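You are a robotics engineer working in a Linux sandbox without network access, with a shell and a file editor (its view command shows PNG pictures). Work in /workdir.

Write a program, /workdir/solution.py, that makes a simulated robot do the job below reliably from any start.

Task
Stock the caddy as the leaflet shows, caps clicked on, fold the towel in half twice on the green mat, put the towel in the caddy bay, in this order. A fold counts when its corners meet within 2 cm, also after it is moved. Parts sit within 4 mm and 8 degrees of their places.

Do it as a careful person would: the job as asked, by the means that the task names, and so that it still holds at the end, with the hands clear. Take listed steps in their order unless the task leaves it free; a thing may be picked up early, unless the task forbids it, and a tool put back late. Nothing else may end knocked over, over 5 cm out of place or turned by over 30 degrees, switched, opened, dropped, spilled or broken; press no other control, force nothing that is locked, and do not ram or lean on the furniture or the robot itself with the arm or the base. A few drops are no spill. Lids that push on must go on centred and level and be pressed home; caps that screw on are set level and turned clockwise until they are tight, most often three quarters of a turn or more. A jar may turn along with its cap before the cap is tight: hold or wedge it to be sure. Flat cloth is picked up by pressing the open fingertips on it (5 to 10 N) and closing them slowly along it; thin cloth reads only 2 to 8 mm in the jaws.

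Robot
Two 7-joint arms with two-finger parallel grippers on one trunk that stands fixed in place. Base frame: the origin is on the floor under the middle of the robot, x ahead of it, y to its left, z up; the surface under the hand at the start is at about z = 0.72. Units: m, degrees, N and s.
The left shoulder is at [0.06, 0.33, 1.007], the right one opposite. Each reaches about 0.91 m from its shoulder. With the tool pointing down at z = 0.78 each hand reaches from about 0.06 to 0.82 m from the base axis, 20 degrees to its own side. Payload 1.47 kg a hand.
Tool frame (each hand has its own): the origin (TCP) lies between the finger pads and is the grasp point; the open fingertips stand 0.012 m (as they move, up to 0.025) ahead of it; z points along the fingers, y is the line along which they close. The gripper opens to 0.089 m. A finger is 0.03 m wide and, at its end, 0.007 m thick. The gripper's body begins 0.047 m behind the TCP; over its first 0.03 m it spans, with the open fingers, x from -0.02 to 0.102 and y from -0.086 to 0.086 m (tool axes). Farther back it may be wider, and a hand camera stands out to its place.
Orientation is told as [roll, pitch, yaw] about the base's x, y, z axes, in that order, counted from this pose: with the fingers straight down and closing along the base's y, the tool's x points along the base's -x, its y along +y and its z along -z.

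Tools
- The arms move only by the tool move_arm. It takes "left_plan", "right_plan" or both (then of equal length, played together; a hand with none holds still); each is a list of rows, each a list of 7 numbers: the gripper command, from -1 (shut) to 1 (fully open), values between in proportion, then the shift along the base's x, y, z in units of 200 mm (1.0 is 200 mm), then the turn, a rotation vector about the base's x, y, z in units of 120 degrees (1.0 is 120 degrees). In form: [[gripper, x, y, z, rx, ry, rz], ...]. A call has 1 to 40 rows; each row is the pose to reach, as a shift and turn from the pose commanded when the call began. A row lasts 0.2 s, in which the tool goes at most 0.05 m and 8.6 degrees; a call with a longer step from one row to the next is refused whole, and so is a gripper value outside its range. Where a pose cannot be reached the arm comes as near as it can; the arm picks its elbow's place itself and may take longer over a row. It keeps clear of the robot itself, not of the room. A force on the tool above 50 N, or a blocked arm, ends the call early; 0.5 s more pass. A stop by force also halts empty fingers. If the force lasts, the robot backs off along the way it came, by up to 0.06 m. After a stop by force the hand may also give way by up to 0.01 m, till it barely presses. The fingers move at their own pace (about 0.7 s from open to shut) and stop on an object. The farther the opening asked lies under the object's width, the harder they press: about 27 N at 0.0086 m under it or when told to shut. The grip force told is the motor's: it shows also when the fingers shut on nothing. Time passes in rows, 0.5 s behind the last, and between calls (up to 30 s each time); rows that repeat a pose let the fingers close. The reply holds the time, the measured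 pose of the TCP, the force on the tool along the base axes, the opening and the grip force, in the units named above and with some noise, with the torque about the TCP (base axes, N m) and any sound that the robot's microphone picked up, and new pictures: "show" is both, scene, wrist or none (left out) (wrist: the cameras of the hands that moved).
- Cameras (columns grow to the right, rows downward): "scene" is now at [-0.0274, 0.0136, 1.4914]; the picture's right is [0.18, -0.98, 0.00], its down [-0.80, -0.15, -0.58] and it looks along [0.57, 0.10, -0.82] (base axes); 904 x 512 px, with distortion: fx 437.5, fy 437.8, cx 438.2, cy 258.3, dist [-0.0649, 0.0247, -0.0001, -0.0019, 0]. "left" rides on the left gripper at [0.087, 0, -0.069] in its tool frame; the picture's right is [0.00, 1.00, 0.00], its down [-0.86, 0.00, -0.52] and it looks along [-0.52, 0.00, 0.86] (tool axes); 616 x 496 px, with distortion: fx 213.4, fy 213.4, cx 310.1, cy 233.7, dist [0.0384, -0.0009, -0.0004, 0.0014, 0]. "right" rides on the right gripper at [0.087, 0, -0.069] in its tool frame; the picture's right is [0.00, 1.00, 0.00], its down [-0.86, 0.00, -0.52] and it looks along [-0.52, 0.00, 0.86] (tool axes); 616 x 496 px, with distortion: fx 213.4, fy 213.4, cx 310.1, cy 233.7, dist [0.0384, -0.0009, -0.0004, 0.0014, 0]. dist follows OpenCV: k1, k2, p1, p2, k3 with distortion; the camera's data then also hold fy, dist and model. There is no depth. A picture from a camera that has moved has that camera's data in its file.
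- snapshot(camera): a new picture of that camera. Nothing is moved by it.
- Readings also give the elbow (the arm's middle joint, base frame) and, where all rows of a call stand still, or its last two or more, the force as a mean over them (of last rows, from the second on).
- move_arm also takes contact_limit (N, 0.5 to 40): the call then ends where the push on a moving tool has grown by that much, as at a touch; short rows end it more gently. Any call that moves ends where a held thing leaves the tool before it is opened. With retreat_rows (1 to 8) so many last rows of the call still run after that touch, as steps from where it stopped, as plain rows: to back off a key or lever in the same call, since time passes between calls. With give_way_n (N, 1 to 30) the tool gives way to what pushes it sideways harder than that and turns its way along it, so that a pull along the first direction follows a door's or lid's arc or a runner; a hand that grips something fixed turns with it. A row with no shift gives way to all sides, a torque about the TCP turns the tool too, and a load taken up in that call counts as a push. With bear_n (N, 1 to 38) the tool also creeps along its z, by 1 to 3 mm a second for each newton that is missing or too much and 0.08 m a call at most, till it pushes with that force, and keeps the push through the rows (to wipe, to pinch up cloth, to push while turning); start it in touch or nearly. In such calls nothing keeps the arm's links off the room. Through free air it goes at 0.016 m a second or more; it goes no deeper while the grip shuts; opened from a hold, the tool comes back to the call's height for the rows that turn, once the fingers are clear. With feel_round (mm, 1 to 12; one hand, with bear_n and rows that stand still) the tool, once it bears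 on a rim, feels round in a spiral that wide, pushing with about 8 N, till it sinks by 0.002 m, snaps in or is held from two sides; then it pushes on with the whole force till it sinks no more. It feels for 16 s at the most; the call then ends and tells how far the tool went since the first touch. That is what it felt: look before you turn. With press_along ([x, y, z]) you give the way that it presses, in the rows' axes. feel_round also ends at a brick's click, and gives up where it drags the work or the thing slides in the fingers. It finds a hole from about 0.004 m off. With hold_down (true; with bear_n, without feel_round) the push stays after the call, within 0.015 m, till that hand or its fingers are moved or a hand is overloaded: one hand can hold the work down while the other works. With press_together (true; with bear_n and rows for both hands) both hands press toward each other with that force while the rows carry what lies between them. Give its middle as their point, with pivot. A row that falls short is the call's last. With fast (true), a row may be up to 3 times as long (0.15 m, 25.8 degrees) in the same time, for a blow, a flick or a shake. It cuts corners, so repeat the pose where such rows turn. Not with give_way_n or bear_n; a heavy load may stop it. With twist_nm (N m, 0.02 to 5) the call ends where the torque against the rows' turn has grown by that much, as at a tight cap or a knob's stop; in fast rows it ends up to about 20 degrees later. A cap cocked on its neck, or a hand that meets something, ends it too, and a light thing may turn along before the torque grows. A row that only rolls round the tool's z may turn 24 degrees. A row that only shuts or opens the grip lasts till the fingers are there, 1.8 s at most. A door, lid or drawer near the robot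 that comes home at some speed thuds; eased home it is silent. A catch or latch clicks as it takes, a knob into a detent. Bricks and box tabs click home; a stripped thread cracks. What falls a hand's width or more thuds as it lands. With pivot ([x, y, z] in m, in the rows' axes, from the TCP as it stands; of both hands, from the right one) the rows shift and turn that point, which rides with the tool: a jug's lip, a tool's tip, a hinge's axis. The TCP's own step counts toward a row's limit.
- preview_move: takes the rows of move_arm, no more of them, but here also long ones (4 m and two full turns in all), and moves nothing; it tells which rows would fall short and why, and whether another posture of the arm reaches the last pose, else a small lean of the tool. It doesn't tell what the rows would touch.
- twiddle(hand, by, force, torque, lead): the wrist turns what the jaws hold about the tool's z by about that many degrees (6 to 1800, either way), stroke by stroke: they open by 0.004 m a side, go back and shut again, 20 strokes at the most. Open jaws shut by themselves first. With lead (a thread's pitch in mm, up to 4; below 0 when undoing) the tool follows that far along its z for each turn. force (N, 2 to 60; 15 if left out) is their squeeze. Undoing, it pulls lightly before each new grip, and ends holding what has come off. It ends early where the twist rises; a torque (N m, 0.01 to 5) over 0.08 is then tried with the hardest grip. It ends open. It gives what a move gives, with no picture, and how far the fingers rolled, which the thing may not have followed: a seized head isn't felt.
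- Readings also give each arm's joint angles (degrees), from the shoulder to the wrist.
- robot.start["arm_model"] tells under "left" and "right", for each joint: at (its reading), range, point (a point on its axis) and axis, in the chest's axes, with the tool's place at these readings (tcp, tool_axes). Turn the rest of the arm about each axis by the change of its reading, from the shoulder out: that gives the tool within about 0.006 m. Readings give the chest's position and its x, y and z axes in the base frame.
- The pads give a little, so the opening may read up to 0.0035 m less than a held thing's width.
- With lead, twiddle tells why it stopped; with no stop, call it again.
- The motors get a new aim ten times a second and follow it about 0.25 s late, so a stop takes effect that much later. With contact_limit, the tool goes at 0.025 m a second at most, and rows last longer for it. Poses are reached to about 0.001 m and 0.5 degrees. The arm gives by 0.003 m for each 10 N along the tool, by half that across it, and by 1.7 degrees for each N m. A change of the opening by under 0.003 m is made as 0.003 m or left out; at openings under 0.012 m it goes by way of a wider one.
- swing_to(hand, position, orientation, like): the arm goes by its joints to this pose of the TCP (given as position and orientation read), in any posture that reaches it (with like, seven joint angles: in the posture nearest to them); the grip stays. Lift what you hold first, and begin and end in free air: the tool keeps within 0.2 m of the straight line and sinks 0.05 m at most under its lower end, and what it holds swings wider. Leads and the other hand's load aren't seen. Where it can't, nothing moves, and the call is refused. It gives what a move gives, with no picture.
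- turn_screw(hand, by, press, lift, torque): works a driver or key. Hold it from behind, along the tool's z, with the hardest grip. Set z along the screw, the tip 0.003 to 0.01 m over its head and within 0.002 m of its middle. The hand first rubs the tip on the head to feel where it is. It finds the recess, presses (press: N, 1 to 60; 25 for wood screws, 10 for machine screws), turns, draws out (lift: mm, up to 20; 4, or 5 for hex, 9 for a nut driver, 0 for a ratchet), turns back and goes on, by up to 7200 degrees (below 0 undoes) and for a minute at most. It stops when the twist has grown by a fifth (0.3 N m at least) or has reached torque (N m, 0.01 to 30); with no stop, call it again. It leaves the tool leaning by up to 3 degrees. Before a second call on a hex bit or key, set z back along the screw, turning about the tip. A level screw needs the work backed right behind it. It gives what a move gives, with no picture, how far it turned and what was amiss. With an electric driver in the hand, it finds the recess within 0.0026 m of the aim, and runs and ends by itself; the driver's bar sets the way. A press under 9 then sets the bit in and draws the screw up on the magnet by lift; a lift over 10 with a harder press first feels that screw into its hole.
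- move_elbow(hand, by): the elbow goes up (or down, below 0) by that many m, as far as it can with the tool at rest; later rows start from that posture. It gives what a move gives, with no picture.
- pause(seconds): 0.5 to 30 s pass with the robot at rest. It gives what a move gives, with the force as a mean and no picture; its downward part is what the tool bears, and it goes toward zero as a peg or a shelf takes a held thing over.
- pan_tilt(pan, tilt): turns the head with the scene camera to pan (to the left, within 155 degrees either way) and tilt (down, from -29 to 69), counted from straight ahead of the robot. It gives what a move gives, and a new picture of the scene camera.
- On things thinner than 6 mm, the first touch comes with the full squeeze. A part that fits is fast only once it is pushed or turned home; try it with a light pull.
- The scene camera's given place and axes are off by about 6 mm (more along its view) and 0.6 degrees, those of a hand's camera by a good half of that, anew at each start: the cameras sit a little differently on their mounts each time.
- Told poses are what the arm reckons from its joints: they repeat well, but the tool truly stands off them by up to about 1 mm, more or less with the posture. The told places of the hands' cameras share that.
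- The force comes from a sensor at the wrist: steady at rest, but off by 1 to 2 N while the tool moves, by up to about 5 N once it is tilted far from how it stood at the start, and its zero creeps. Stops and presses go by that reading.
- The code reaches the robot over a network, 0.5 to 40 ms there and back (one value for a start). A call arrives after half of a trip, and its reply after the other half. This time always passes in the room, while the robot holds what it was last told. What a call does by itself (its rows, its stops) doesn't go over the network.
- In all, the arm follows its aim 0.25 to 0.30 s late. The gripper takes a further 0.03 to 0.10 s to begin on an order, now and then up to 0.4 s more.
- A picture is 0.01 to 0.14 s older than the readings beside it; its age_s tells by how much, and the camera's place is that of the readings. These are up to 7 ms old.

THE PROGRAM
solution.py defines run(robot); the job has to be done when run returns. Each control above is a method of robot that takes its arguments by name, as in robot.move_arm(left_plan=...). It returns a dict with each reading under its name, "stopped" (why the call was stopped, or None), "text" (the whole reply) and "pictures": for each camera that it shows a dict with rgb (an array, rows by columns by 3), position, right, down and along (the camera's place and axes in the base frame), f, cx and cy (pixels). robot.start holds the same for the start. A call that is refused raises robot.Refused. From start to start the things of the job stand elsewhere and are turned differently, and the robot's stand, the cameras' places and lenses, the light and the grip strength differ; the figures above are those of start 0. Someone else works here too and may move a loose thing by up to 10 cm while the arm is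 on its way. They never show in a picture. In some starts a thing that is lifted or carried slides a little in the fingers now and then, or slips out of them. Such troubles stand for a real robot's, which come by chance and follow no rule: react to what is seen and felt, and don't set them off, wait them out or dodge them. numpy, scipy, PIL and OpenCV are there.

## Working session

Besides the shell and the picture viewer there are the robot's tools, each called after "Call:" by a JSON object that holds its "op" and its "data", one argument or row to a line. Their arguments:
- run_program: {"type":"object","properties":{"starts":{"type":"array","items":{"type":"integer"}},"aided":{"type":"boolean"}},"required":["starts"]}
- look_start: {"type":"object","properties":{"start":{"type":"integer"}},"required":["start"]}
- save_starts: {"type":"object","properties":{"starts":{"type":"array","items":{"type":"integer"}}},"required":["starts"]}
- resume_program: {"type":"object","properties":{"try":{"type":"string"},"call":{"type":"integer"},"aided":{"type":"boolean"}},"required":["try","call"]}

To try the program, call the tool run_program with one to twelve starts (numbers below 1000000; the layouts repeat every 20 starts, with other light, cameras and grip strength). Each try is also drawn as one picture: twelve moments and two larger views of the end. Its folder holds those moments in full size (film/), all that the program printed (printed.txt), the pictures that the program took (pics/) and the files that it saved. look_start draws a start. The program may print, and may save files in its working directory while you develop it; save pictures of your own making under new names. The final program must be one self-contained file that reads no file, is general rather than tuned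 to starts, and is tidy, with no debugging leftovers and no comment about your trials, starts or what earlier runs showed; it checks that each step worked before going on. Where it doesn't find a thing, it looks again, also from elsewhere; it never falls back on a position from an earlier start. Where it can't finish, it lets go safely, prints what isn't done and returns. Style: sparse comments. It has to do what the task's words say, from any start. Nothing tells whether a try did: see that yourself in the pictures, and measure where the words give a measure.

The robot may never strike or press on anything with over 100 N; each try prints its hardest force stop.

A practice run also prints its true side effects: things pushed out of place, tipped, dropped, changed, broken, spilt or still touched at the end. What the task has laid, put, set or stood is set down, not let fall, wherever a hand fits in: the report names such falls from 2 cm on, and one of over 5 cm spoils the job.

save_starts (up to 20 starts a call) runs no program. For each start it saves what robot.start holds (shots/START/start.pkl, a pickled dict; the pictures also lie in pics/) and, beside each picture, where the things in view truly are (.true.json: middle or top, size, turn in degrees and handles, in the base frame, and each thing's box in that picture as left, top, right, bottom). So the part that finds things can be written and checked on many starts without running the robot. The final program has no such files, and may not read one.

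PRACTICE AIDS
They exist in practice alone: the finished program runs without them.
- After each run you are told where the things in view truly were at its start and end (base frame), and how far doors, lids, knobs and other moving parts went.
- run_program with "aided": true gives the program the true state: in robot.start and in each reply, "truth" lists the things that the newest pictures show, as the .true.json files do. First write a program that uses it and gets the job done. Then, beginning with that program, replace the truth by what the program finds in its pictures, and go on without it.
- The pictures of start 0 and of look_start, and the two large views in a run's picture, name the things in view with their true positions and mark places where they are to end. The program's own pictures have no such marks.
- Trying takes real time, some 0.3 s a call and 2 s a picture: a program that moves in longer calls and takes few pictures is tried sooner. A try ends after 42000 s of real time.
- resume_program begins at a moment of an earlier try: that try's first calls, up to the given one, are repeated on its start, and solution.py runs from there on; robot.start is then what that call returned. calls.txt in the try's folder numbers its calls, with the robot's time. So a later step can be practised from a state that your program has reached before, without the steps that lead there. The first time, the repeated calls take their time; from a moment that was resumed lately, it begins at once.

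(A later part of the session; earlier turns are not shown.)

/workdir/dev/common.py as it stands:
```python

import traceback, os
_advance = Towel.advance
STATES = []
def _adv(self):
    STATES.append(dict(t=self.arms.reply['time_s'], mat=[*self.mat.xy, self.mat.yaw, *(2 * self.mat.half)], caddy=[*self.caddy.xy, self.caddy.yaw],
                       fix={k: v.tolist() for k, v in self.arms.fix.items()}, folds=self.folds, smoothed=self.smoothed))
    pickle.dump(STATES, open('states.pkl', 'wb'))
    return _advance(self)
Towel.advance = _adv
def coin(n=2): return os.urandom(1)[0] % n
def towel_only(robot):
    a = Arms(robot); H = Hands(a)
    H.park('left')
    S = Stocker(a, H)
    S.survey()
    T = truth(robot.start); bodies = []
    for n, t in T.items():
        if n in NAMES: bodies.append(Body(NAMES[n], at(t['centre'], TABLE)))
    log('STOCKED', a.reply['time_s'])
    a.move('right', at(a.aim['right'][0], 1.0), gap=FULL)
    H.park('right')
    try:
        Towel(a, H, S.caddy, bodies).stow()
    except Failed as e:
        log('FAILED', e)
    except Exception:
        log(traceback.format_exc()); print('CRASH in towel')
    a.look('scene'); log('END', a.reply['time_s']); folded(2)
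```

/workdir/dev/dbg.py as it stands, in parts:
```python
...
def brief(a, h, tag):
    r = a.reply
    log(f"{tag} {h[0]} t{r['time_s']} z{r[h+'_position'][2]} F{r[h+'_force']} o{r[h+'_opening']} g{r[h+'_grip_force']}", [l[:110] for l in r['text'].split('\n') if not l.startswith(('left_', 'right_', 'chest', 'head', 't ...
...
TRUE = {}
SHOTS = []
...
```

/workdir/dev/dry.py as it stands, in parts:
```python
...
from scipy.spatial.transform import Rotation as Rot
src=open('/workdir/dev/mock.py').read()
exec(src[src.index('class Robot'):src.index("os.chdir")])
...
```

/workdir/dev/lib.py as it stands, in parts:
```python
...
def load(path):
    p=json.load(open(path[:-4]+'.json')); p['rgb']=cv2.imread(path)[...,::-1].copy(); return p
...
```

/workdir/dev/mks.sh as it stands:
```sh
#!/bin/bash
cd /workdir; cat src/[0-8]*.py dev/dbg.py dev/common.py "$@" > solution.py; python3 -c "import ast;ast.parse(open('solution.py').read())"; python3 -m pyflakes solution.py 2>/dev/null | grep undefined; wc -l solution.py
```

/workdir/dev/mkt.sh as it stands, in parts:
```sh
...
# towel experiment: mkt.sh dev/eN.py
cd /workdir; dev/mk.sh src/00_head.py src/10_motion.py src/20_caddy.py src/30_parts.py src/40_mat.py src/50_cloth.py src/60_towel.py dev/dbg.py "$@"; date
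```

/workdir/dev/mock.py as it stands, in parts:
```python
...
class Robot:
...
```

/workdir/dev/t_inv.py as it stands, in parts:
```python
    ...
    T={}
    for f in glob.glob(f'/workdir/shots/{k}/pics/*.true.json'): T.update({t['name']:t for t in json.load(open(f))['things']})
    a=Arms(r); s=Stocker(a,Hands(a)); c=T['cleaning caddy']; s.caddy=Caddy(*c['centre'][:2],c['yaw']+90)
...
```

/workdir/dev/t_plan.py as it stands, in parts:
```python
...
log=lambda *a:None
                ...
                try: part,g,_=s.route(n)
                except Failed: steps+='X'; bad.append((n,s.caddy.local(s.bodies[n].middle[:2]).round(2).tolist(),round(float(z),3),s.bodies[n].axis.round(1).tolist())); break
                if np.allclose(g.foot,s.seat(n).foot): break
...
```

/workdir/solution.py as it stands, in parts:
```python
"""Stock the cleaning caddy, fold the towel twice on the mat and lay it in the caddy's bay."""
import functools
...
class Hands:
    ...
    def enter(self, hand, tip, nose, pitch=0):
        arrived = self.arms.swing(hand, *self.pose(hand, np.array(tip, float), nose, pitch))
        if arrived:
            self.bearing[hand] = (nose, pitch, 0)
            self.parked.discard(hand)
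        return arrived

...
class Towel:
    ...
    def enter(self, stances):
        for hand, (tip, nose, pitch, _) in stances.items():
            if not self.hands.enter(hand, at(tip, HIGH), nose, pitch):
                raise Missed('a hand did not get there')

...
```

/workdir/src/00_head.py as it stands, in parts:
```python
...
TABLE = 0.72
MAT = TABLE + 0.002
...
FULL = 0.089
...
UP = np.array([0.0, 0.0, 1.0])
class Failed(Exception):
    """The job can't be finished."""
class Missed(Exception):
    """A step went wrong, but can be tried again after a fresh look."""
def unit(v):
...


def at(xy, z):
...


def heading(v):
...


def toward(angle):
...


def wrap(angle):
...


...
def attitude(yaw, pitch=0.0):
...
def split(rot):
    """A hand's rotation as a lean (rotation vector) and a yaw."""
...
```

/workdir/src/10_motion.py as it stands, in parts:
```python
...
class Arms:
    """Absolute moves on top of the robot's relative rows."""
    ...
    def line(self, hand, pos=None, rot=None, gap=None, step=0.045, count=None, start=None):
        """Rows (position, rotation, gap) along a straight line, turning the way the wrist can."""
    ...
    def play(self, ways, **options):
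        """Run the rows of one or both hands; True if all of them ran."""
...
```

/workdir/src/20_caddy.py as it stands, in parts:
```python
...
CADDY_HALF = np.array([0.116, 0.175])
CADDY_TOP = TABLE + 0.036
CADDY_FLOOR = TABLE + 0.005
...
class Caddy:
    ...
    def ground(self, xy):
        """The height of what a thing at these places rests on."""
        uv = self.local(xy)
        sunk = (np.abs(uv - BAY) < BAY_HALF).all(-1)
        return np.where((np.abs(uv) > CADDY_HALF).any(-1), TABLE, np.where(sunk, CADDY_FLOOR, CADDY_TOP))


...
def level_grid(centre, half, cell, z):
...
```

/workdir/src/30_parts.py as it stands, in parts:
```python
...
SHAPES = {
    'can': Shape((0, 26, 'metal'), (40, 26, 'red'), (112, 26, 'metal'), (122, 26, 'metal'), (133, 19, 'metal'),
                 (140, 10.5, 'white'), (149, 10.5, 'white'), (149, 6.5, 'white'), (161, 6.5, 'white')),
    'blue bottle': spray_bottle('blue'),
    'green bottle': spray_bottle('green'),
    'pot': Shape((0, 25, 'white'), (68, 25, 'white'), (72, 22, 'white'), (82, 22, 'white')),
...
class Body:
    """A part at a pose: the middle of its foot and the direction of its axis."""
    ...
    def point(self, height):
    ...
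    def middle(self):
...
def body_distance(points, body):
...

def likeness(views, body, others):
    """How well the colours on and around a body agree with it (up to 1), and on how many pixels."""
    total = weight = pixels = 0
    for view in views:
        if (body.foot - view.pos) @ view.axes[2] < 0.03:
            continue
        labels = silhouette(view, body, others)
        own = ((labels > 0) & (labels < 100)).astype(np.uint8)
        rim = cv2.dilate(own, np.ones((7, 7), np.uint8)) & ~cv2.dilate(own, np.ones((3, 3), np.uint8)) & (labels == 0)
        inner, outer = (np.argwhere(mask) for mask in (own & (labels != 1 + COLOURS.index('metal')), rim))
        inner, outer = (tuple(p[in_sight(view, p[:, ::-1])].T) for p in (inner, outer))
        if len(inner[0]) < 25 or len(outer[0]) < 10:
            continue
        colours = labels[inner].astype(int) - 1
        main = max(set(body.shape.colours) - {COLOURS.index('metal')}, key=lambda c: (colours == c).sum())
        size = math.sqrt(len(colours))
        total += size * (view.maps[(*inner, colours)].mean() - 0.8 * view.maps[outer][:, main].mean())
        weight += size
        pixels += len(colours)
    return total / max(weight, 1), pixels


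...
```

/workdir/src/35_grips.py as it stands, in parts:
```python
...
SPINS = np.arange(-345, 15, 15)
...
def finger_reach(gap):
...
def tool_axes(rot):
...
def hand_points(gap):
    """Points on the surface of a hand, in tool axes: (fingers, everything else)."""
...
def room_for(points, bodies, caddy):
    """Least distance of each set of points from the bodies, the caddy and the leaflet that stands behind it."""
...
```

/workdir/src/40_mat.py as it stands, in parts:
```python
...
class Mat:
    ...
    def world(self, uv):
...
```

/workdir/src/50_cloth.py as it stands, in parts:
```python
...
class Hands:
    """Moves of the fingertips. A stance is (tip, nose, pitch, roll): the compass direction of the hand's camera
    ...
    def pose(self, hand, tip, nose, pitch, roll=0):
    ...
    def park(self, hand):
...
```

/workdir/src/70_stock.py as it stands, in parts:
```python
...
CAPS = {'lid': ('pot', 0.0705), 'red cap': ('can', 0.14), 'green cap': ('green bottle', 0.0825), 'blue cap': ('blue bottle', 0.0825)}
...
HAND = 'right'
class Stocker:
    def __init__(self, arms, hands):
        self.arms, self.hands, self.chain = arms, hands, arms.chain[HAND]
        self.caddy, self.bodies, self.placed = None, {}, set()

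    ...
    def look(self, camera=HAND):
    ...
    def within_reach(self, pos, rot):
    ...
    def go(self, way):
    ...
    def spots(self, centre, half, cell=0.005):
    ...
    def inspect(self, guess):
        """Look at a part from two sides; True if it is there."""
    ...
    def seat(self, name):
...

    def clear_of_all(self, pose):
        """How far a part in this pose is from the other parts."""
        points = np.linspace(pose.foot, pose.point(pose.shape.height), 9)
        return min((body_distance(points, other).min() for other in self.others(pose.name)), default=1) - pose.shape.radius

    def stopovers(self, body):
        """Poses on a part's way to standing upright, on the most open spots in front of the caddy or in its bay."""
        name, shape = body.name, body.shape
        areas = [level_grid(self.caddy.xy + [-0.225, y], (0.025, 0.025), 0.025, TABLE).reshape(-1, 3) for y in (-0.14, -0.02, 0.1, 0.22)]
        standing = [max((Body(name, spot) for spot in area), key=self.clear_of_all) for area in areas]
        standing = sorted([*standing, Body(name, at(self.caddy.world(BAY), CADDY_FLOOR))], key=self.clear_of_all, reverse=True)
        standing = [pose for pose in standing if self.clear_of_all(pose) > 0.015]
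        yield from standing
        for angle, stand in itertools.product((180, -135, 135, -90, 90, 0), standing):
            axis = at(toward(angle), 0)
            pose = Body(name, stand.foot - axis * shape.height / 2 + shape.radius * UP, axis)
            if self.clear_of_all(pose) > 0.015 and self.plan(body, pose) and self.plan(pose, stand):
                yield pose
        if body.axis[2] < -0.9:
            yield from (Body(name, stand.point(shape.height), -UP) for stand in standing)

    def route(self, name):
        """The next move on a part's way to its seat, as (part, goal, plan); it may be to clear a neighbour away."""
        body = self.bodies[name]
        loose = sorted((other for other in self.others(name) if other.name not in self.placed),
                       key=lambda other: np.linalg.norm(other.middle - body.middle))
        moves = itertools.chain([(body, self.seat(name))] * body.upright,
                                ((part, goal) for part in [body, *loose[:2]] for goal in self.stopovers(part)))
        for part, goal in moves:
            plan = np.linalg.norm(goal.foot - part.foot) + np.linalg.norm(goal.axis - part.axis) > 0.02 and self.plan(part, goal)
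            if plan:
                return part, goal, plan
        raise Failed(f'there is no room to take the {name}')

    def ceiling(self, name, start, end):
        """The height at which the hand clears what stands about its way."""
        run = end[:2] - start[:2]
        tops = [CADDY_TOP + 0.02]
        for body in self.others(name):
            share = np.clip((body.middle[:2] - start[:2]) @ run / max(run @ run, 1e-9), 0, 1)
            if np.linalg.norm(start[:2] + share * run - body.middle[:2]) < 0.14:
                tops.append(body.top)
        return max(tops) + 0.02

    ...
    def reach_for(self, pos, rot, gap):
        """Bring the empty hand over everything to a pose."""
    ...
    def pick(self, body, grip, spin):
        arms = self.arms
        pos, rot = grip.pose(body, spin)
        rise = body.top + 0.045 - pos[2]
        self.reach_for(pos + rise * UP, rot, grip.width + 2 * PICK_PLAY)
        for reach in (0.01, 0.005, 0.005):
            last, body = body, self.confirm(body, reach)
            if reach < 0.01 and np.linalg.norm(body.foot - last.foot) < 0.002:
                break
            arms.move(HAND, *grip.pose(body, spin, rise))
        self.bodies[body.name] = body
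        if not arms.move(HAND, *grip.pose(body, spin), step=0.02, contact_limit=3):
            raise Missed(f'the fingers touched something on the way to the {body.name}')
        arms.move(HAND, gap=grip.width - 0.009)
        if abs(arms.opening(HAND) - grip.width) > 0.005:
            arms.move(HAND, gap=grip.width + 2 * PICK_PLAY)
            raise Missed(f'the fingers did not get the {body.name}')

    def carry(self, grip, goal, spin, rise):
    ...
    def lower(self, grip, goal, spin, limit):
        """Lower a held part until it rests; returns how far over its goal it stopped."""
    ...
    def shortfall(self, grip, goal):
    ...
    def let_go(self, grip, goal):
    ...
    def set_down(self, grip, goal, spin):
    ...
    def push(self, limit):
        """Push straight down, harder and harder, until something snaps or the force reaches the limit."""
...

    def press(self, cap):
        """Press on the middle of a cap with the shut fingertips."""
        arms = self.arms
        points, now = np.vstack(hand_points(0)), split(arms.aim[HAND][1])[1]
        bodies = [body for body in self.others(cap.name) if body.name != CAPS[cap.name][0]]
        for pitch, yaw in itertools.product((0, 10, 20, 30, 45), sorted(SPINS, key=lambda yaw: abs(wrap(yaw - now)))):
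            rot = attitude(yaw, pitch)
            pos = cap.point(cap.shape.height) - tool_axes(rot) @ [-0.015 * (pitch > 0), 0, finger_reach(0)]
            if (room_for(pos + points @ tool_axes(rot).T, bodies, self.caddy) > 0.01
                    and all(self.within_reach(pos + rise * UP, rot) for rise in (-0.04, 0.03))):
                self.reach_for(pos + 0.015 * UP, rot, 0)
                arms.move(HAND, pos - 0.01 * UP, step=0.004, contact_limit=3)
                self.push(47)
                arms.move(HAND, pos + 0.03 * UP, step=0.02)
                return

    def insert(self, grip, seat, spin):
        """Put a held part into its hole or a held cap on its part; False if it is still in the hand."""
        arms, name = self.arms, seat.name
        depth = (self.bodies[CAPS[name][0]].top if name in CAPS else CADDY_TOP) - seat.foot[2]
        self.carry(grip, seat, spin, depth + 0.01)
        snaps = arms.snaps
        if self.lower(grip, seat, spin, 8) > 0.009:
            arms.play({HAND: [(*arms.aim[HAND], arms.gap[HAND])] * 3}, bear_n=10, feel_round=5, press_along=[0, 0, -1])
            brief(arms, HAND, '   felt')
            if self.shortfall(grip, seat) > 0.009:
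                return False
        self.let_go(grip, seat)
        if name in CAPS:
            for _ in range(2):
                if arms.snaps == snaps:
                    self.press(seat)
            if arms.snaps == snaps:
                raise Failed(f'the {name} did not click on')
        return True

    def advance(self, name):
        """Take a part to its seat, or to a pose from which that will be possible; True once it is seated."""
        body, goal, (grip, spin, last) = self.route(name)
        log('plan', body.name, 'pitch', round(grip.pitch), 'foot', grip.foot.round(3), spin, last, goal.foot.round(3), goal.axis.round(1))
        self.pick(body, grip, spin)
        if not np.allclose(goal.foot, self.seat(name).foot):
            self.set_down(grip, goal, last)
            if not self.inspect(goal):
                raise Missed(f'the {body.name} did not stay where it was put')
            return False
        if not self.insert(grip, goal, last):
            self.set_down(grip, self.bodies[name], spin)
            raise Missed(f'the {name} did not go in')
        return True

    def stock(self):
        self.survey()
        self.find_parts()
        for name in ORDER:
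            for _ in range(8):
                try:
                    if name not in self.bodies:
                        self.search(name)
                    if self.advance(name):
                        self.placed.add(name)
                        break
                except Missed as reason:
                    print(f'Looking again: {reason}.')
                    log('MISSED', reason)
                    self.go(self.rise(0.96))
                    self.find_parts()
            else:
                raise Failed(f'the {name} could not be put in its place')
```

```bash
cd /workdir && python3 - <<'E'
f='src/70_stock.py'; s=open(f).read()
def between(a,b,new):
    global s
    i=s.index(a); j=s.index(b,i); s=s[:i]+new+s[j:]
between("    def clear_of_all(self, pose):","    def stopovers(","""    def clear_of_all(self, pose):
        return min((apart(pose, other) for other in self.others(pose.name)), default=1)

""")
between("    def route(self, name):","    def ceiling(",'''    def route(self, name):
        """The next move on a part's way to its seat, as (part, goal, plan) or None; it may be to clear a neighbour away."""
        body = self.bodies[name]
        near = [other for other in self.others(name) if other.name not in self.placed and apart(body, other) < 0.05]
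        moves = itertools.chain([(body, self.seat(name))] * body.upright,
                                ((part, goal) for part in [body, *near] for goal in self.stopovers(part)))
        for part, goal in moves:
            plan = np.linalg.norm(goal.foot - part.foot) + np.linalg.norm(goal.axis - part.axis) > 0.02 and self.plan(part, goal)
            if plan:
                return part, goal, plan
        return None

''')
between("    def press(self, cap):","    def insert(",'''    def touch(self, point, yaws, bodies):
        """Set the shut fingertips on a point from above, in one of the given yaws; returns the pose."""
        points, now = np.vstack(hand_points(0)), split(self.arms.aim[HAND][1])[1]
        rots = [(attitude(yaw, pitch), pitch) for pitch in (0, 10, 20, 30, 45) for yaw in sorted(yaws, key=lambda yaw: abs(wrap(yaw - now)))]
        poses = [(point - tool_axes(rot) @ [-0.015 * (pitch > 0), 0, finger_reach(0)], rot) for rot, pitch in rots]
        for least, (pos, rot) in itertools.product((0.01, 0.001), poses):
            if (room_for(pos + points @ tool_axes(rot).T, bodies, self.caddy) > least
                    and all(self.within_reach(pos + rise * UP, rot) for rise in (-0.03, 0.02))):
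                self.reach_for(pos + 0.015 * UP, rot, 0)
                self.arms.move(HAND, pos - 0.01 * UP, step=0.004, contact_limit=3)
                return pos
        raise Failed('there is no room for the fingers')

    def press(self, cap):
        pos = self.touch(cap.point(cap.shape.height), SPINS, [body for body in self.others(cap.name) if body.name != CAPS[cap.name][0]])
        self.push(47)
        self.arms.move(HAND, pos + 0.02 * UP, step=0.02)

    def roll_clear(self, body):
        """Roll a lying part a little toward its more open side."""
        if abs(body.axis[2]) > 0.5:
            raise Failed(f'there is no room to take the {body.name}')
        others, side = self.others(body.name), unit(np.cross(body.axis, UP))
        way = max(side, -side, key=lambda way: room_for(body.middle + 0.035 * way[None], others, self.caddy))
        pos = self.touch(at(body.middle + 0.004 * way, body.middle[2] + body.shape.radius), [heading(way), heading(-way)], others)
        self.go(self.arms.line(HAND, self.arms.aim[HAND][0] + 0.02 * way, step=0.004))
        self.arms.move(HAND, pos + 0.02 * (way + UP), step=0.01)

''')
between("    def insert(self, grip, seat, spin):","    def stock(self):",'''    def insert(self, grip, seat, spin):
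        """Put a held part into its hole or a held cap on its part; False if it is still in the hand."""
        arms, name = self.arms, seat.name
        self.carry(grip, seat, spin, (self.bodies[CAPS[name][0]].top if name in CAPS else CADDY_TOP) - seat.foot[2] + 0.012)
        if self.lower(grip, seat, spin, 8) > 0.009:
            arms.play({HAND: [(*arms.aim[HAND], arms.gap[HAND])] * 3}, bear_n=10, feel_round=5, press_along=[0, 0, -1])
            brief(arms, HAND, '   felt')
            if self.shortfall(grip, seat) > 0.009:
                return False
        self.let_go(grip, seat)
        return True

    def advance(self, name):
        """Take a part to its seat, or to a pose from which that will be possible; True once it is seated."""
        move = self.route(name)
        if not move:
            log('ROLL', name)
            self.roll_clear(self.bodies[name])
            return self.review(self.bodies[name])
        body, goal, (grip, spin, last) = move
        log('plan', body.name, 'pitch', round(grip.pitch), 'foot', grip.foot.round(3), spin, last, goal.foot.round(3), goal.axis.round(1))
        self.pick(body, grip, spin)
        if not np.allclose(goal.foot, self.seat(name).foot):
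            self.set_down(grip, goal, last)
            return self.review(goal)
        self.snaps = self.arms.snaps
        if not self.insert(grip, goal, last):
            self.set_down(grip, self.bodies[name], spin)
            raise Missed(f'the {name} did not go in')
        return True

    def review(self, body):
        if not self.inspect(body):
            raise Missed(f'the {body.name} did not stay where it was put')
        return False

    def click_on(self, name):
        for _ in range(4):
            try:
                if self.arms.snaps == self.snaps:
                    self.press(self.bodies[name])
            except Missed as reason:
                print(f'Trying again: {reason}.')
        if self.arms.snaps == self.snaps:
            raise Failed(f'the {name} did not click on')

''')
s=s.replace("            for _ in range(8):\n                try:\n                    if name not in self.bodies:","            for _ in range(14):\n                try:\n                    if name not in self.bodies:")
s=s.replace("""                raise Failed(f'the {name} could not be put in its place')
""","""                raise Failed(f'the {name} could not be put in its place')
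            if name in CAPS:
                self.click_on(name)
""")
s=s.replace("self.caddy, self.bodies, self.placed = None, {}, set()","self.caddy, self.bodies, self.placed, self.snaps = None, {}, set(), 0")
open(f,'w').write(s)
f='src/30_parts.py'; s=open(f).read()
s=s.replace("def likeness(views, body, others):",'''def apart(body, other):
    return body_distance(np.linspace(body.foot, body.point(body.shape.height), 9), other).min() - body.shape.radius


def likeness(views, body, others):''')
open(f,'w').write(s)
f='dev/t_plan.py'; s=open(f).read()
s=s.replace("except Failed:","except TypeError:")
open(f,'w').write(s)
E
cat > dev/e32.py <<'E'
# lays and inverts caps on purpose and photographs their ends; then lays a part against the caddy's wall
CAPSHOTS = []
def close_look(S, body, tag):
    outward = heading(body.middle[:2] - S.chain.shoulder[:2])
    for nose in ([heading(body.axis), heading(-body.axis)] if abs(body.axis[2]) < .5 else [outward]):
        for up in (0, 0.05):
            z = S.ceiling(body.name, body.middle, body.middle) + up
            xy = body.middle[:2] + (0.0 if abs(body.axis[2]) > .5 else 0.045 + 0.9 * (z - .8)) * toward(nose)
            z = max(z, S.ceiling(body.name, at(xy, 0), at(xy, 0)))
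            try: S.reach_for(*S.hands.pose(HAND, at(xy, z), nose, 0), FULL)
            except Missed: log('  no reach', round(wrap(nose - outward))); continue
            S.look(); CAPSHOTS.append(dict(k=len(SHOTS) - 1, name=body.name, foot=body.foot, axis=body.axis, tag=tag, nose=nose, caddy=[*S.caddy.xy, S.caddy.yaw]))
            pickle.dump(CAPSHOTS, open('caps.pkl', 'wb'))
def transfer(S, name, goals):
    body = S.bodies[name]
    for goal in goals:
        plan = S.clear_of_all(goal) > .015 and S.plan(body, goal)
        if plan:
            grip, spin, last = plan
            log('transfer', name, grip.pitch, grip.foot.round(3), spin, last, goal.foot.round(3), goal.axis.round(1))
            S.pick(body, grip, spin); S.set_down(grip, goal, last); S.review(goal)
            b = S.bodies[name]
            if b.axis @ goal.axis < 0: S.bodies[name] = Body(name, b.point(b.shape.height), -b.axis)
            log('   now', TRUE[name]['centre'], TRUE[name]['tilt'], TRUE[name]['yaw'], 'goal', goal.middle.round(3))
            return True
    log('no transfer', name)
_adv2 = Stocker.advance
DONE = set()
def adv2(S, name):
    sh = SHAPES[name]
    if name in CAPS and name not in DONE:
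        DONE.add(name)
        close_look(S, S.bodies[name], 'up')
        stands = [p for p in itertools.takewhile(lambda p: p.upright, S.stopovers(S.bodies[name]))]
        angles = np.random.default_rng(coin(256)).permutation(np.arange(0, 360, 30))
        lying = [Body(name, st.foot - at(toward(a), 0) * sh.height / 2 + sh.radius * UP, at(toward(a), 0)) for st in stands for a in angles]
        if transfer(S, name, lying):
            close_look(S, S.bodies[name], 'lying')
            if coin(3) and transfer(S, name, [Body(name, st.point(sh.height), -UP) for st in stands]):
                close_look(S, S.bodies[name], 'down')
    if name == WALL and name not in DONE:
        DONE.add(name)
        ax = at(toward(S.caddy.yaw + 90), 0)
        goals = [Body(name, at(S.caddy.world([(-1 if abs(wrap(S.caddy.yaw)) < 90 else 1) * (CADDY_HALF[0] + sh.radius + d), v]), TABLE + sh.radius) - s * ax * sh.height / 2, s * ax) for d in (.02, .026) for v in (.08, 0, -.08) for s in (1, -1)]
        if transfer(S, name, goals):
            S.roll_clear = lambda b: Stocker.roll_clear(S, b)
            b = S.bodies[name]; way = at(unit(S.caddy.xy - b.middle[:2]) * [1, 0], 0); way = unit(way)
            pos = S.touch(at(b.middle - .008 * way, b.middle[2] + sh.radius), [S.caddy.yaw, S.caddy.yaw + 180], S.others(name))
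            S.go(S.arms.line(HAND, S.arms.aim[HAND][0] + 0.016 * way, step=0.004)); S.arms.move(HAND, pos + .016 * way + 0.02 * UP, step=0.01)
            S.review(b); log('   pushed to wall', TRUE[name]['centre'], 'from', b.middle.round(3))
    return _adv2(S, name)
Stocker.advance = adv2
_review = Stocker.review
def review(S, body):
    _review(S, body); b = S.bodies[body.name]
    if b.axis @ body.axis < -.5: S.bodies[b.name] = Body(b.name, b.point(b.shape.height), -b.axis)
    return False
Stocker.review = review
WALL = ['green bottle', 'remover', 'swab tube', 'brush'][coin(4)]
def run(robot):
    a = Arms(robot); H = Hands(a)
    H.park('left')
    try:
        Stocker(a, H).stock()
    except Failed as e:
        print('FAILED', e); log('FAILED', e)
    except Exception:
        log(traceback.format_exc()); print('CRASH in stock')
    log('STOCKED', a.reply['time_s'])
    a.move('right', at(a.aim['right'][0], 1.0), gap=FULL)
    H.park('right'); a.look('scene')
E
dev/mks.sh dev/e32.py; cat dev/mock.py | head -40
```

```text
1973 solution.py
# replays the pictures of a finished run against solution.py with ideal kinematics, to catch crashes offline
import sys,glob,json,pickle,cv2,numpy as np,os,runpy
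from scipy.spatial.transform import Rotation as Rot
d=glob.glob(f'/workdir/runs/{sys.argv[1]}*')[0]; k=int(d.split('start')[-1])%20
class Robot:
    class Refused(Exception): pass
    def __init__(s):
        s.start=pickle.load(open(f'/workdir/shots/{k}/start.pkl','rb')); s.r=dict(s.start); s.r['stopped']=None
        s.pics=[f for f in sorted(glob.glob(d+'/pics/*.png')) if not os.path.basename(f).startswith('000_')]
        s.shots=pickle.load(open(d+'/shots.pkl','rb')); s.n=0
    def snapshot(s,camera):
        f=s.pics[s.n]; p=json.load(open(f[:-4]+'.json')); p['rgb']=cv2.imread(f)[...,::-1].copy(); s.n+=1
        return {'pictures':{camera:p},'truth':list(s.shots[s.n-1]['truth'].values())}
    def swing_to(s,hand,position,orientation,like=None):
        s.r=dict(s.r,text=''); s.r[hand+'_position']=position; s.r[hand+'_orientation']=orientation; return s.r
    def pause(s,seconds): return s.r
    def move_arm(s,**kw):
        s.r=dict(s.r,text='',time_s=s.r['time_s']+1)
        for h in ('left','right'):
            if h+'_plan' in kw:
                P=np.array(kw[h+'_plan']); assert 1<=len(P)<=40 and np.abs(P[:,0]).max()<=1
                Q=np.vstack([np.zeros(7),P]); assert np.linalg.norm(np.diff(Q[:,1:4],axis=0),axis=1).max()<=0.25001
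                R=Rot.from_rotvec(np.radians(Q[:,4:]*120)); assert np.degrees((R[1:]*R[:-1].inv()).magnitude()).max()<=8.6
                s.r[h+'_position']=(np.array(s.r[h+'_position'])+P[-1,1:4]*0.2).tolist()
                s.r[h+'_orientation']=(R[-1]*Rot.from_euler('xyz',s.r[h+'_orientation'],degrees=True)).as_euler('xyz',degrees=True).tolist()
                g=(P[-1,0]+1)/2*0.089; old=s.r[h+'_opening']
                s.r[h+'_opening']=g+0.009 if abs(old-g-0.019)<1e-4 else old if abs(old-g-0.009)<1e-4 else g
        return s.r
os.chdir('/workdir/tmp'); open('log.txt','w')
runpy.run_path('/workdir/solution.py')['run'](Robot())
```

```bash
cd /workdir/dev && cat > mock2.py <<'E'
# runs solution.py's stocking blind with ideal kinematics and ideal sight, to catch crashes
import sys,glob,json,pickle,numpy as np,os
from scipy.spatial.transform import Rotation as Rot
src=open('/workdir/dev/mock.py').read()
k=int(sys.argv[1]); G={}; exec(compile(open('/workdir/solution.py').read(),'solution.py','exec'),G)
exec(src[src.index('class Robot'):src.index("os.chdir")].replace("        s.pics=","        #").replace("        s.shots=","        #"))
Robot.snapshot=lambda s,camera:{'pictures':{camera:s.start['pictures'][camera]}}
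T={}
for f in glob.glob(f'/workdir/shots/{k}/pics/*.true.json'): T.update({t['name']:t for t in json.load(open(f))['things']})
S=G['Stocker']; c=T['cleaning caddy']
G['TRUE'].update({G['NAMES'].get(n,n):dict(t,t=0) for n,t in T.items()})
def survey(s): s.caddy=G['Caddy'](*c['centre'][:2],c['yaw']+90); s.hands.enter('right',[.5,-.2,.98],0)
def find(s): s.bodies.update({G['NAMES'][n]:G['Body'](G['NAMES'][n],G['at'](t['centre'],.72)) for n,t in T.items() if n in G['NAMES'] and G['NAMES'][n] not in s.placed})
def inspect(s,g): s.bodies[g.name]=g; return True
def push(s,l): s.arms.snaps+=1
S.survey,S.find_parts,S.confirm,S.inspect,S.push=survey,find,lambda s,b,r:b,inspect,push
G['paint']=lambda v,w:v
os.chdir('/workdir/tmp'); open('log.txt','w')
G['run'](Robot())
E
timeout 500 python3 mock2.py 2; grep -v "foot over" ../tmp/log.txt | cut -c1-150 | tail -60
```

```text
plan pot pitch 0 foot [0.    0.    0.063] -165 -165 [ 0.722 -0.307  0.725] [0. 0. 1.]
plan can pitch 30 foot [-0.054  0.     0.104] -165 -165 [ 0.719 -0.237  0.725] [0. 0. 1.]
transfer lid -38 [0.012 0.    0.029] -90 -110.00000000000006 [0.449 0.082 0.745] [-0.5 -0.9  0. ]
   now [0.472, -0.326, 0.728] 0 -70.0 goal [0.445 0.075 0.745]
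transfer lid -125 [-0.    0.    0.02] -101.00000000000006 -165 [0.445 0.075 0.737] [-0. -0. -1.]
   now [0.472, -0.326, 0.728] 0 -70.0 goal [0.445 0.075 0.728]
plan lid pitch -125 foot [-0.003  0.     0.016] -165 -170.0 [0.454 0.075 0.745] [-1.  0.  0.]
plan lid pitch -38 foot [0.012 0.    0.029] -180.0 -180 [0.445 0.075 0.72 ] [0. 0. 1.]
plan lid pitch 0 foot [0.    0.    0.026] -135 -135 [ 0.722 -0.307  0.796] [0. 0. 1.]
transfer red cap -38 [0.012 0.    0.044] -270 -240.0 [0.452 0.063 0.733] [-0.5  0.9  0. ]
   now [0.327, -0.353, 0.733] 0 -12.0 goal [0.445 0.075 0.733]
transfer red cap 145 [-0.009  0.     0.015] -60.0 -165 [0.445 0.075 0.747] [-0. -0. -1.]
   now [0.327, -0.353, 0.733] 0 -12.0 goal [0.445 0.075 0.734]
plan red cap pitch -125 foot [0.007 0.    0.018] -180 -180.0 [0.459 0.075 0.733] [-1.  0.  0.]
plan red cap pitch -38 foot [0.007 0.    0.038] -180.0 -180 [0.445 0.075 0.72 ] [0. 0. 1.]
plan red cap pitch 15 foot [-0.007  0.     0.041] -165 -165 [ 0.719 -0.237  0.865] [0. 0. 1.]
transfer green bottle 58 [-0.051  0.     0.046] -75 -88.0 [ 0.489 -0.147  0.739] [-0.  1.  0.]
   now [0.479, -0.127, 0.772] 0 -2.0 goal [ 0.487 -0.095  0.739]
   pushed to wall [0.479, -0.127, 0.772] from [ 0.487 -0.095  0.739]
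plan green bottle pitch 45 foot [-0.036  0.     0.063] -107.0 -165 [0.445 0.075 0.72 ] [0. 0. 1.]
plan green bottle pitch 0 foot [0.    0.    0.067] -165 -165 [ 0.65  -0.309  0.725] [0. 0. 1.]
plan blue bottle pitch 0 foot [0.    0.    0.067] -30 -30 [ 0.647 -0.239  0.725] [0. 0. 1.]
transfer green cap -38 [0.007 0.    0.038] -150 -180.0 [0.459 0.075 0.733] [-1.  0.  0.]
   now [0.37, -0.242, 0.733] 0 -146.0 goal [0.445 0.075 0.733]
plan green cap pitch -38 foot [0.007 0.    0.038] -180.0 -180 [0.445 0.075 0.72 ] [0. 0. 1.]
plan green cap pitch 15 foot [-0.007  0.     0.041] -165 -165 [ 0.65  -0.309  0.808] [0. 0. 1.]
transfer blue cap -38 [0.007 0.    0.038] -60 -90.0 [0.445 0.088 0.733] [-0. -1.  0.]
   now [0.34, -0.101, 0.733] 0 177.0 goal [0.445 0.075 0.733]
transfer blue cap -125 [0.007 0.    0.018] -90.0 -165 [0.445 0.075 0.747] [-0. -0. -1.]
   now [0.34, -0.101, 0.733] 0 177.0 goal [0.445 0.075 0.734]
plan blue cap pitch -125 foot [0.007 0.    0.018] -180 -180.0 [0.459 0.075 0.733] [-1.  0.  0.]
plan blue cap pitch -38 foot [0.007 0.    0.038] -180.0 -180 [0.445 0.075 0.72 ] [0. 0. 1.]
plan blue cap pitch 15 foot [-0.007  0.     0.041] -165 -165 [ 0.647 -0.239  0.808] [0. 0. 1.]
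plan remover pitch 0 foot [0.    0.    0.062] -165 -165 [ 0.58  -0.322  0.725] [0. 0. 1.]
plan brush pitch 0 foot [0.    0.    0.083] -105 -105 [ 0.579 -0.276  0.725] [0. 0. 1.]
plan swab tube pitch 15 foot [-0.015  0.     0.069] -270 -255 [ 0.577 -0.23   0.725] [0. 0. 1.]
STOCKED 271.0
```

```bash
cd /workdir && python3 - <<'E'
def sub(f, old, new):
    s=open(f).read(); assert s.count(old)==1, (f, old[:60], s.count(old)); open(f,'w').write(s.replace(old,new))
sub('src/20_caddy.py',"""        return np.where((np.abs(uv) > CADDY_HALF).any(-1), TABLE, np.where(sunk, CADDY_FLOOR, CADDY_TOP))""",
"""        around = np.where(xy[..., 1] > self.xy[1] + 0.21, MAT, TABLE)
        return np.where((np.abs(uv) > CADDY_HALF).any(-1), around, np.where(sunk, CADDY_FLOOR, CADDY_TOP))""")
sub('src/70_stock.py',"""        areas = [level_grid(self.caddy.xy + [-0.225, y], (0.025, 0.025), 0.025, TABLE).reshape(-1, 3) for y in (-0.14, -0.02, 0.1, 0.22)]
""","""        areas = [self.spots(self.caddy.xy + [-0.225, y], 0.025, 0.025) for y in (-0.14, -0.02, 0.1, 0.22)]
""")
sub('src/70_stock.py',"""        if not arms.move(HAND, *grip.pose(body, spin), step=0.02, contact_limit=3):
""","""        pos, rot = grip.pose(body, spin)
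        if not arms.move(HAND, pos, rot, step=0.02, contact_limit=3) and arms.pose(HAND)[0][2] > pos[2] + 0.003:
""")
E
dev/mks.sh dev/e32.py; cd dev; timeout 300 python3 mock2.py 10; tail -3 ../tmp/log.txt
```

```text
1975 solution.py
plan swab tube pitch 0 foot [0.    0.    0.067] -240 -240 [ 0.686 -0.162  0.725] [0. 0. 1.]
   foot over goal [ 0. -0. -8.]
STOCKED 198.0
```

Call:
{"op": "run_program", "data": {
  "starts": [161,163,166,169,170,174],
  "aided": true
}}

```text
start 161: the program ran to its end; ended at 544 s after 316 calls; force stops 0; side effects: none; picture: runs/034_start161/film.png
truly, at the start (base frame, m): cleaning caddy middle [0.688, -0.146, 0.738], turned -92.0 degrees; air duster can middle [0.489, 0.053, 0.8], turned -48.0 degrees; wipes pot middle [0.478, -0.197, 0.761], turned 5.0 degrees; blue spray bottle middle [0.466, -0.106, 0.772], turned 170.0 degrees; green spray bottle middle [0.515, -0.035, 0.772], turned 105.0 degrees; swab tube middle [0.454, -0.033, 0.759], turned -104.0 degrees; keyboard brush middle [0.376, -0.101, 0.76], turned -109.0 degrees; label remover bottle middle [0.381, 0.051, 0.757], turned -56.0 degrees; blue spray cap middle [0.405, -0.231, 0.733], turned 77.0 degrees; green spray cap middle [0.384, -0.161, 0.733], turned -41.0 degrees; red spray cap middle [0.402, -0.306, 0.733], turned -13.0 degrees; teal pot lid middle [0.52, -0.3, 0.728], turned -87.0 degrees; towel middle [0.614, 0.317, 0.738], its own corners [[0.626, 0.364, 0.723], [0.71, 0.255, 0.723], [0.718, 0.245, 0.723], [0.47, 0.278, 0.723]], 31% lying open; green mat top [0.61, 0.3, 0.722], turned -90.0 degrees; caddy bay top [0.69, -0.076, 0.725], turned -92.0 degrees
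truly, at the end (base frame, m): cleaning caddy middle [0.688, -0.146, 0.738], turned -92.0 degrees; air duster can middle [0.757, -0.217, 0.805], turned -45.0 degrees; wipes pot middle [0.754, -0.288, 0.766], turned 5.0 degrees; blue spray bottle middle [0.685, -0.216, 0.777], turned 166.0 degrees; green spray bottle middle [0.683, -0.285, 0.777], turned 5.0 degrees; swab tube middle [0.454, -0.033, 0.759], turned -104.0 degrees; keyboard brush middle [0.376, -0.101, 0.76], turned -109.0 degrees; label remover bottle middle [0.381, 0.051, 0.757], turned -56.0 degrees; blue spray cap middle [0.405, -0.231, 0.733], turned 77.0 degrees; green spray cap middle [0.689, -0.042, 0.738], turned -62.0 degrees; red spray cap middle [0.757, -0.217, 0.878], turned -75.0 degrees; teal pot lid middle [0.754, -0.288, 0.804], turned 71.0 degrees; towel middle [0.614, 0.317, 0.738], its own corners [[0.626, 0.364, 0.723], [0.71, 0.255, 0.723], [0.718, 0.245, 0.723], [0.47, 0.278, 0.723]], 31% lying open; green mat top [0.61, 0.3, 0.722], turned -90.0 degrees; caddy bay top [0.69, -0.076, 0.725], turned -92.0 degrees
Looking again: the green bottle slipped out.
Looking again: the green cap slipped out.
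FAILED there is no room for the fingers

start 163: the program ran to its end; ended at 464 s after 262 calls; force stops 0; side effects: kit green cap on the floor; picture: runs/034_start163/film.png
truly, at the start (base frame, m): cleaning caddy middle [0.641, -0.196, 0.738], turned -93.0 degrees; air duster can middle [0.468, -0.001, 0.8], turned 73.0 degrees; wipes pot middle [0.439, -0.258, 0.761], turned 18.0 degrees; blue spray bottle middle [0.473, -0.161, 0.772], turned -34.0 degrees; green spray bottle middle [0.407, -0.075, 0.772], turned 11.0 degrees; swab tube middle [0.347, -0.109, 0.759], turned -91.0 degrees; keyboard brush middle [0.395, -0.354, 0.76], turned -154.0 degrees; label remover bottle middle [0.465, -0.101, 0.757], turned 14.0 degrees; blue spray cap middle [0.333, -0.241, 0.733], turned 173.0 degrees; green spray cap middle [0.455, -0.341, 0.733], turned 17.0 degrees; red spray cap middle [0.407, -0.164, 0.733], turned -59.0 degrees; teal pot lid middle [0.332, -0.345, 0.728], turned -174.0 degrees; towel middle [0.565, 0.224, 0.74], its own corners [[0.59, 0.273, 0.723], [0.652, 0.198, 0.754], [0.633, 0.128, 0.723], [0.428, 0.217, 0.723]], 29% lying open; green mat top [0.56, 0.25, 0.722], turned -90.0 degrees; caddy bay top [0.645, -0.126, 0.725], turned -93.0 degrees
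truly, at the end (base frame, m): cleaning caddy middle [0.641, -0.196, 0.738], turned -93.0 degrees; air duster can middle [0.709, -0.269, 0.805], turned 73.0 degrees; wipes pot middle [0.705, -0.339, 0.766], turned 20.0 degrees; blue spray bottle middle [0.638, -0.264, 0.777], turned -34.0 degrees; green spray bottle middle [0.633, -0.335, 0.777], turned 8.0 degrees; swab tube middle [0.347, -0.109, 0.759], turned -91.0 degrees; keyboard brush middle [0.395, -0.354, 0.76], turned -154.0 degrees; label remover bottle middle [0.465, -0.101, 0.757], turned 14.0 degrees; blue spray cap middle [0.333, -0.241, 0.733], turned 173.0 degrees; red spray cap middle [0.709, -0.269, 0.878], turned -78.0 degrees; teal pot lid middle [0.705, -0.339, 0.804], turned 20.0 degrees; towel middle [0.565, 0.224, 0.74], its own corners [[0.59, 0.273, 0.723], [0.652, 0.198, 0.754], [0.633, 0.128, 0.723], [0.428, 0.217, 0.723]], 29% lying open; green mat top [0.56, 0.25, 0.722], turned -90.0 degrees; caddy bay top [0.645, -0.126, 0.725], turned -93.0 degrees
Looking again: the green cap slipped out.
FAILED the green cap was not found

start 166: the program ran to its end; ended at 772 s after 445 calls; force stops 0; side effects: none; picture: runs/034_start166/film.png
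truly, at the start (base frame, m): cleaning caddy middle [0.735, -0.253, 0.738], turned -86.0 degrees; air duster can middle [0.465, -0.091, 0.8], turned 73.0 degrees; wipes pot middle [0.559, -0.374, 0.761], turned -7.0 degrees; blue spray bottle middle [0.554, -0.262, 0.772], turned -156.0 degrees; green spray bottle middle [0.55, -0.121, 0.772], turned -168.0 degrees; swab tube middle [0.481, -0.355, 0.759], turned -14.0 degrees; keyboard brush middle [0.423, -0.186, 0.76], turned -38.0 degrees; label remover bottle middle [0.487, -0.176, 0.757], turned -178.0 degrees; blue spray cap middle [0.555, -0.185, 0.733], turned 131.0 degrees; green spray cap middle [0.489, -0.267, 0.733], turned -48.0 degrees; red spray cap middle [0.446, -0.414, 0.733], turned -52.0 degrees; teal pot lid middle [0.557, -0.458, 0.728], turned -10.0 degrees; towel middle [0.63, 0.098, 0.74], its own corners [[0.65, 0.141, 0.723], [0.716, 0.068, 0.752], [0.704, 0.002, 0.723], [0.507, 0.107, 0.723]], 29% lying open; green mat top [0.66, 0.15, 0.722], turned -90.0 degrees; caddy bay top [0.729, -0.184, 0.725], turned -86.0 degrees
truly, at the end (base frame, m): cleaning caddy middle [0.735, -0.253, 0.738], turned -86.0 degrees; air duster can middle [0.812, -0.316, 0.805], turned 73.0 degrees; wipes pot middle [0.817, -0.388, 0.766], turned -7.0 degrees; blue spray bottle middle [0.741, -0.323, 0.777], turned -156.0 degrees; green spray bottle middle [0.746, -0.392, 0.777], turned -168.0 degrees; swab tube middle [0.67, -0.316, 0.764], turned -14.0 degrees; keyboard brush middle [0.672, -0.361, 0.765], turned -38.0 degrees; label remover bottle middle [0.676, -0.407, 0.762], turned -75.0 degrees; blue spray cap middle [0.741, -0.323, 0.821], turned 43.0 degrees; green spray cap middle [0.746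, -0.392, 0.821], turned 65.0 degrees; red spray cap middle [0.812, -0.316, 0.878], turned -106.0 degrees; teal pot lid middle [0.817, -0.388, 0.804], turned 128.0 degrees; towel middle [0.63, 0.098, 0.74], its own corners [[0.65, 0.141, 0.723], [0.716, 0.068, 0.752], [0.704, 0.002, 0.723], [0.507, 0.107, 0.723]], 29% lying open; green mat top [0.66, 0.15, 0.722], turned -90.0 degrees; caddy bay top [0.73, -0.184, 0.725], turned -86.0 degrees

start 169: the program ran to its end; ended at 794 s after 445 calls; force stops 0; side effects: none; picture: runs/034_start169/film.png
truly, at the start (base frame, m): cleaning caddy middle [0.631, -0.169, 0.738], turned 88.0 degrees; air duster can middle [0.461, 0.017, 0.8], turned -13.0 degrees; wipes pot middle [0.429, -0.263, 0.761], turned 1.0 degrees; blue spray bottle middle [0.391, -0.149, 0.772], turned -78.0 degrees; green spray bottle middle [0.466, -0.053, 0.772], turned -83.0 degrees; swab tube middle [0.394, -0.005, 0.759], turned -16.0 degrees; keyboard brush middle [0.354, -0.305, 0.76], turned -98.0 degrees; label remover bottle middle [0.354, -0.091, 0.757], turned -143.0 degrees; blue spray cap middle [0.481, -0.135, 0.733], turned 1.0 degrees; green spray cap middle [0.336, -0.21, 0.733], turned 55.0 degrees; red spray cap middle [0.321, -0.372, 0.733], turned -138.0 degrees; teal pot lid middle [0.445, -0.343, 0.728], turned -147.0 degrees; towel middle [0.544, 0.229, 0.745], its own corners [[0.581, 0.255, 0.723], [0.578, 0.144, 0.744], [0.582, 0.116, 0.725], [0.492, 0.307, 0.79]], 21% lying open; caddy bay top [0.629, -0.239, 0.725], turned 88.0 degrees
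truly, at the end (base frame, m): cleaning caddy middle [0.631, -0.169, 0.738], turned 88.0 degrees; air duster can middle [0.562, -0.098, 0.805], turned -14.0 degrees; wipes pot middle [0.562, -0.028, 0.766], turned 2.0 degrees; blue spray bottle middle [0.634, -0.1, 0.777], turned -79.0 degrees; green spray bottle middle [0.636, -0.03, 0.777], turned -40.0 degrees; swab tube middle [0.703, -0.115, 0.764], turned -16.0 degrees; keyboard brush middle [0.704, -0.069, 0.765], turned -128.0 degrees; label remover bottle middle [0.706, -0.022, 0.762], turned -143.0 degrees; blue spray cap middle [0.634, -0.1, 0.821], turned -87.0 degrees; green spray cap middle [0.636, -0.03, 0.821], turned -89.0 degrees; red spray cap middle [0.562, -0.098, 0.878], turned -69.0 degrees; teal pot lid middle [0.562, -0.028, 0.804], turned -147.0 degrees; towel middle [0.544, 0.229, 0.745], its own corners [[0.581, 0.255, 0.723], [0.578, 0.144, 0.744], [0.582, 0.116, 0.725], [0.492, 0.307, 0.79]], 21% lying open; caddy bay top [0.629, -0.239, 0.725], turned 88.0 degrees
Looking again: the lid is not where it was.

start 170: the program ran to its end; ended at 1127 s after 564 calls; force stops 0; side effects: none; picture: runs/034_start170/film.png
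truly, at the start (base frame, m): cleaning caddy middle [0.755, -0.104, 0.738], turned -89.0 degrees; air duster can middle [0.54, 0.046, 0.8], turned -5.0 degrees; wipes pot middle [0.565, -0.176, 0.761], turned -11.0 degrees; blue spray bottle middle [0.568, -0.1, 0.772], turned -2.0 degrees; green spray bottle middle [0.56, -0.028, 0.772], turned -45.0 degrees; swab tube middle [0.438, -0.042, 0.759], turned 131.0 degrees; keyboard brush middle [0.481, -0.299, 0.76], turned 176.0 degrees; label remover bottle middle [0.469, 0.014, 0.757], turned 67.0 degrees; blue spray cap middle [0.5, -0.192, 0.733], turned 155.0 degrees; green spray cap middle [0.486, -0.122, 0.733], turned -139.0 degrees; red spray cap middle [0.43, -0.222, 0.733], turned -71.0 degrees; teal pot lid middle [0.544, -0.27, 0.728], turned -122.0 degrees; towel middle [0.651, 0.348, 0.741], its own corners [[0.686, 0.389, 0.723], [0.717, 0.287, 0.736], [0.708, 0.254, 0.723], [0.525, 0.357, 0.723]], 28% lying open; green mat top [0.66, 0.3, 0.722], turned -90.0 degrees; caddy bay top [0.753, -0.034, 0.725], turned -89.0 degrees
truly, at the end (base frame, m): cleaning caddy middle [0.755, -0.104, 0.738], turned -88.0 degrees; air duster can middle [0.83, -0.171, 0.805], turned -5.0 degrees; wipes pot middle [0.832, -0.242, 0.766], turned -11.0 degrees; blue spray bottle middle [0.758, -0.173, 0.777], turned 13.0 degrees; green spray bottle middle [0.759, -0.244, 0.777], turned -45.0 degrees; swab tube middle [0.438, -0.042, 0.759], turned 131.0 degrees; keyboard brush middle [0.481, -0.299, 0.76], turned 176.0 degrees; label remover bottle middle [0.469, 0.014, 0.757], turned 67.0 degrees; blue spray cap middle [0.559, -0.165, 0.734], turned -165.0 degrees; green spray cap middle [0.759, -0.244,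 0.821], turned 147.0 degrees; red spray cap middle [0.83, -0.171, 0.878], turned 32.0 degrees; teal pot lid middle [0.832, -0.242, 0.804], turned 137.0 degrees; towel middle [0.651, 0.348, 0.741], its own corners [[0.686, 0.389, 0.723], [0.717, 0.287, 0.736], [0.708, 0.254, 0.723], [0.525, 0.357, 0.723]], 28% lying open; green mat top [0.66, 0.3, 0.722], turned -90.0 degrees; caddy bay top [0.753, -0.034, 0.725], turned -88.0 degrees
Looking again: the blue cap did not go in.
Looking again: the blue cap did not go in.
Looking again: the blue cap did not go in.
Looking again: the blue cap did not go in.
Looking again: the blue cap did not go in.
Looking again: the blue cap did not go in.
Looking again: the blue cap did not go in.
Looking again: the blue cap did not go in.
Looking again: the blue cap did not go in.
Looking again: the blue cap did not go in.
Looking again: the blue cap did not go in.
Looking again: the blue cap did not go in.
Looking again: the blue cap did not go in.
Looking again: the blue cap did not go in.
FAILED the blue cap could not be put in its place

start 174: the program ran to its end; ended at 250 s after 149 calls; force stops 0; side effects: kit duster cap on the floor; picture: runs/034_start174/film.png
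truly, at the start (base frame, m): cleaning caddy middle [0.702, -0.304, 0.738], turned -87.0 degrees; air duster can middle [0.508, -0.107, 0.8], turned -18.0 degrees; wipes pot middle [0.464, -0.347, 0.761], turned -8.0 degrees; blue spray bottle middle [0.478, -0.254, 0.772], turned 46.0 degrees; green spray bottle middle [0.525, -0.189, 0.772], turned -12.0 degrees; swab tube middle [0.405, -0.098, 0.759], turned -36.0 degrees; keyboard brush middle [0.404, -0.481, 0.76], turned -95.0 degrees; label remover bottle middle [0.387, -0.222, 0.757], turned -91.0 degrees; blue spray cap middle [0.468, -0.181, 0.733], turned -152.0 degrees; green spray cap middle [0.395, -0.277, 0.733], turned -97.0 degrees; red spray cap middle [0.391, -0.342, 0.733], turned 101.0 degrees; teal pot lid middle [0.489, -0.443, 0.728], turned -171.0 degrees; towel middle [0.568, 0.113, 0.741], its own corners [[0.582, 0.162, 0.723], [0.657, 0.074, 0.753], [0.656, 0.046, 0.723], [0.425, 0.087, 0.723]], 29% lying open; green mat top [0.61, 0.15, 0.722], turned -90.0 degrees; caddy bay top [0.698, -0.234, 0.725], turned -87.0 degrees
truly, at the end (base frame, m): cleaning caddy middle [0.702, -0.304, 0.738], turned -87.0 degrees; air duster can middle [0.777, -0.369, 0.806], turned -18.0 degrees; wipes pot middle [0.78, -0.438, 0.766], turned -8.0 degrees; blue spray bottle middle [0.478, -0.254, 0.772], turned 46.0 degrees; green spray bottle middle [0.525, -0.189, 0.772], turned -12.0 degrees; swab tube middle [0.405, -0.098, 0.759], turned -36.0 degrees; keyboard brush middle [0.404, -0.481, 0.76], turned -95.0 degrees; label remover bottle middle [0.387, -0.222, 0.757], turned -91.0 degrees; blue spray cap middle [0.468, -0.181, 0.733], turned -152.0 degrees; green spray cap middle [0.395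, -0.277, 0.733], turned -97.0 degrees; red spray cap middle [0.123, -0.276, 0.014], turned 115.0 degrees; teal pot lid middle [0.78, -0.438, 0.804], turned 144.0 degrees; towel middle [0.568, 0.113, 0.741], its own corners [[0.582, 0.162, 0.723], [0.657, 0.074, 0.753], [0.656, 0.046, 0.723], [0.425, 0.087, 0.723]], 29% lying open; caddy bay top [0.698, -0.234, 0.725], turned -87.0 degrees
Looking again: the red cap slipped out.
FAILED the red cap was not found
```

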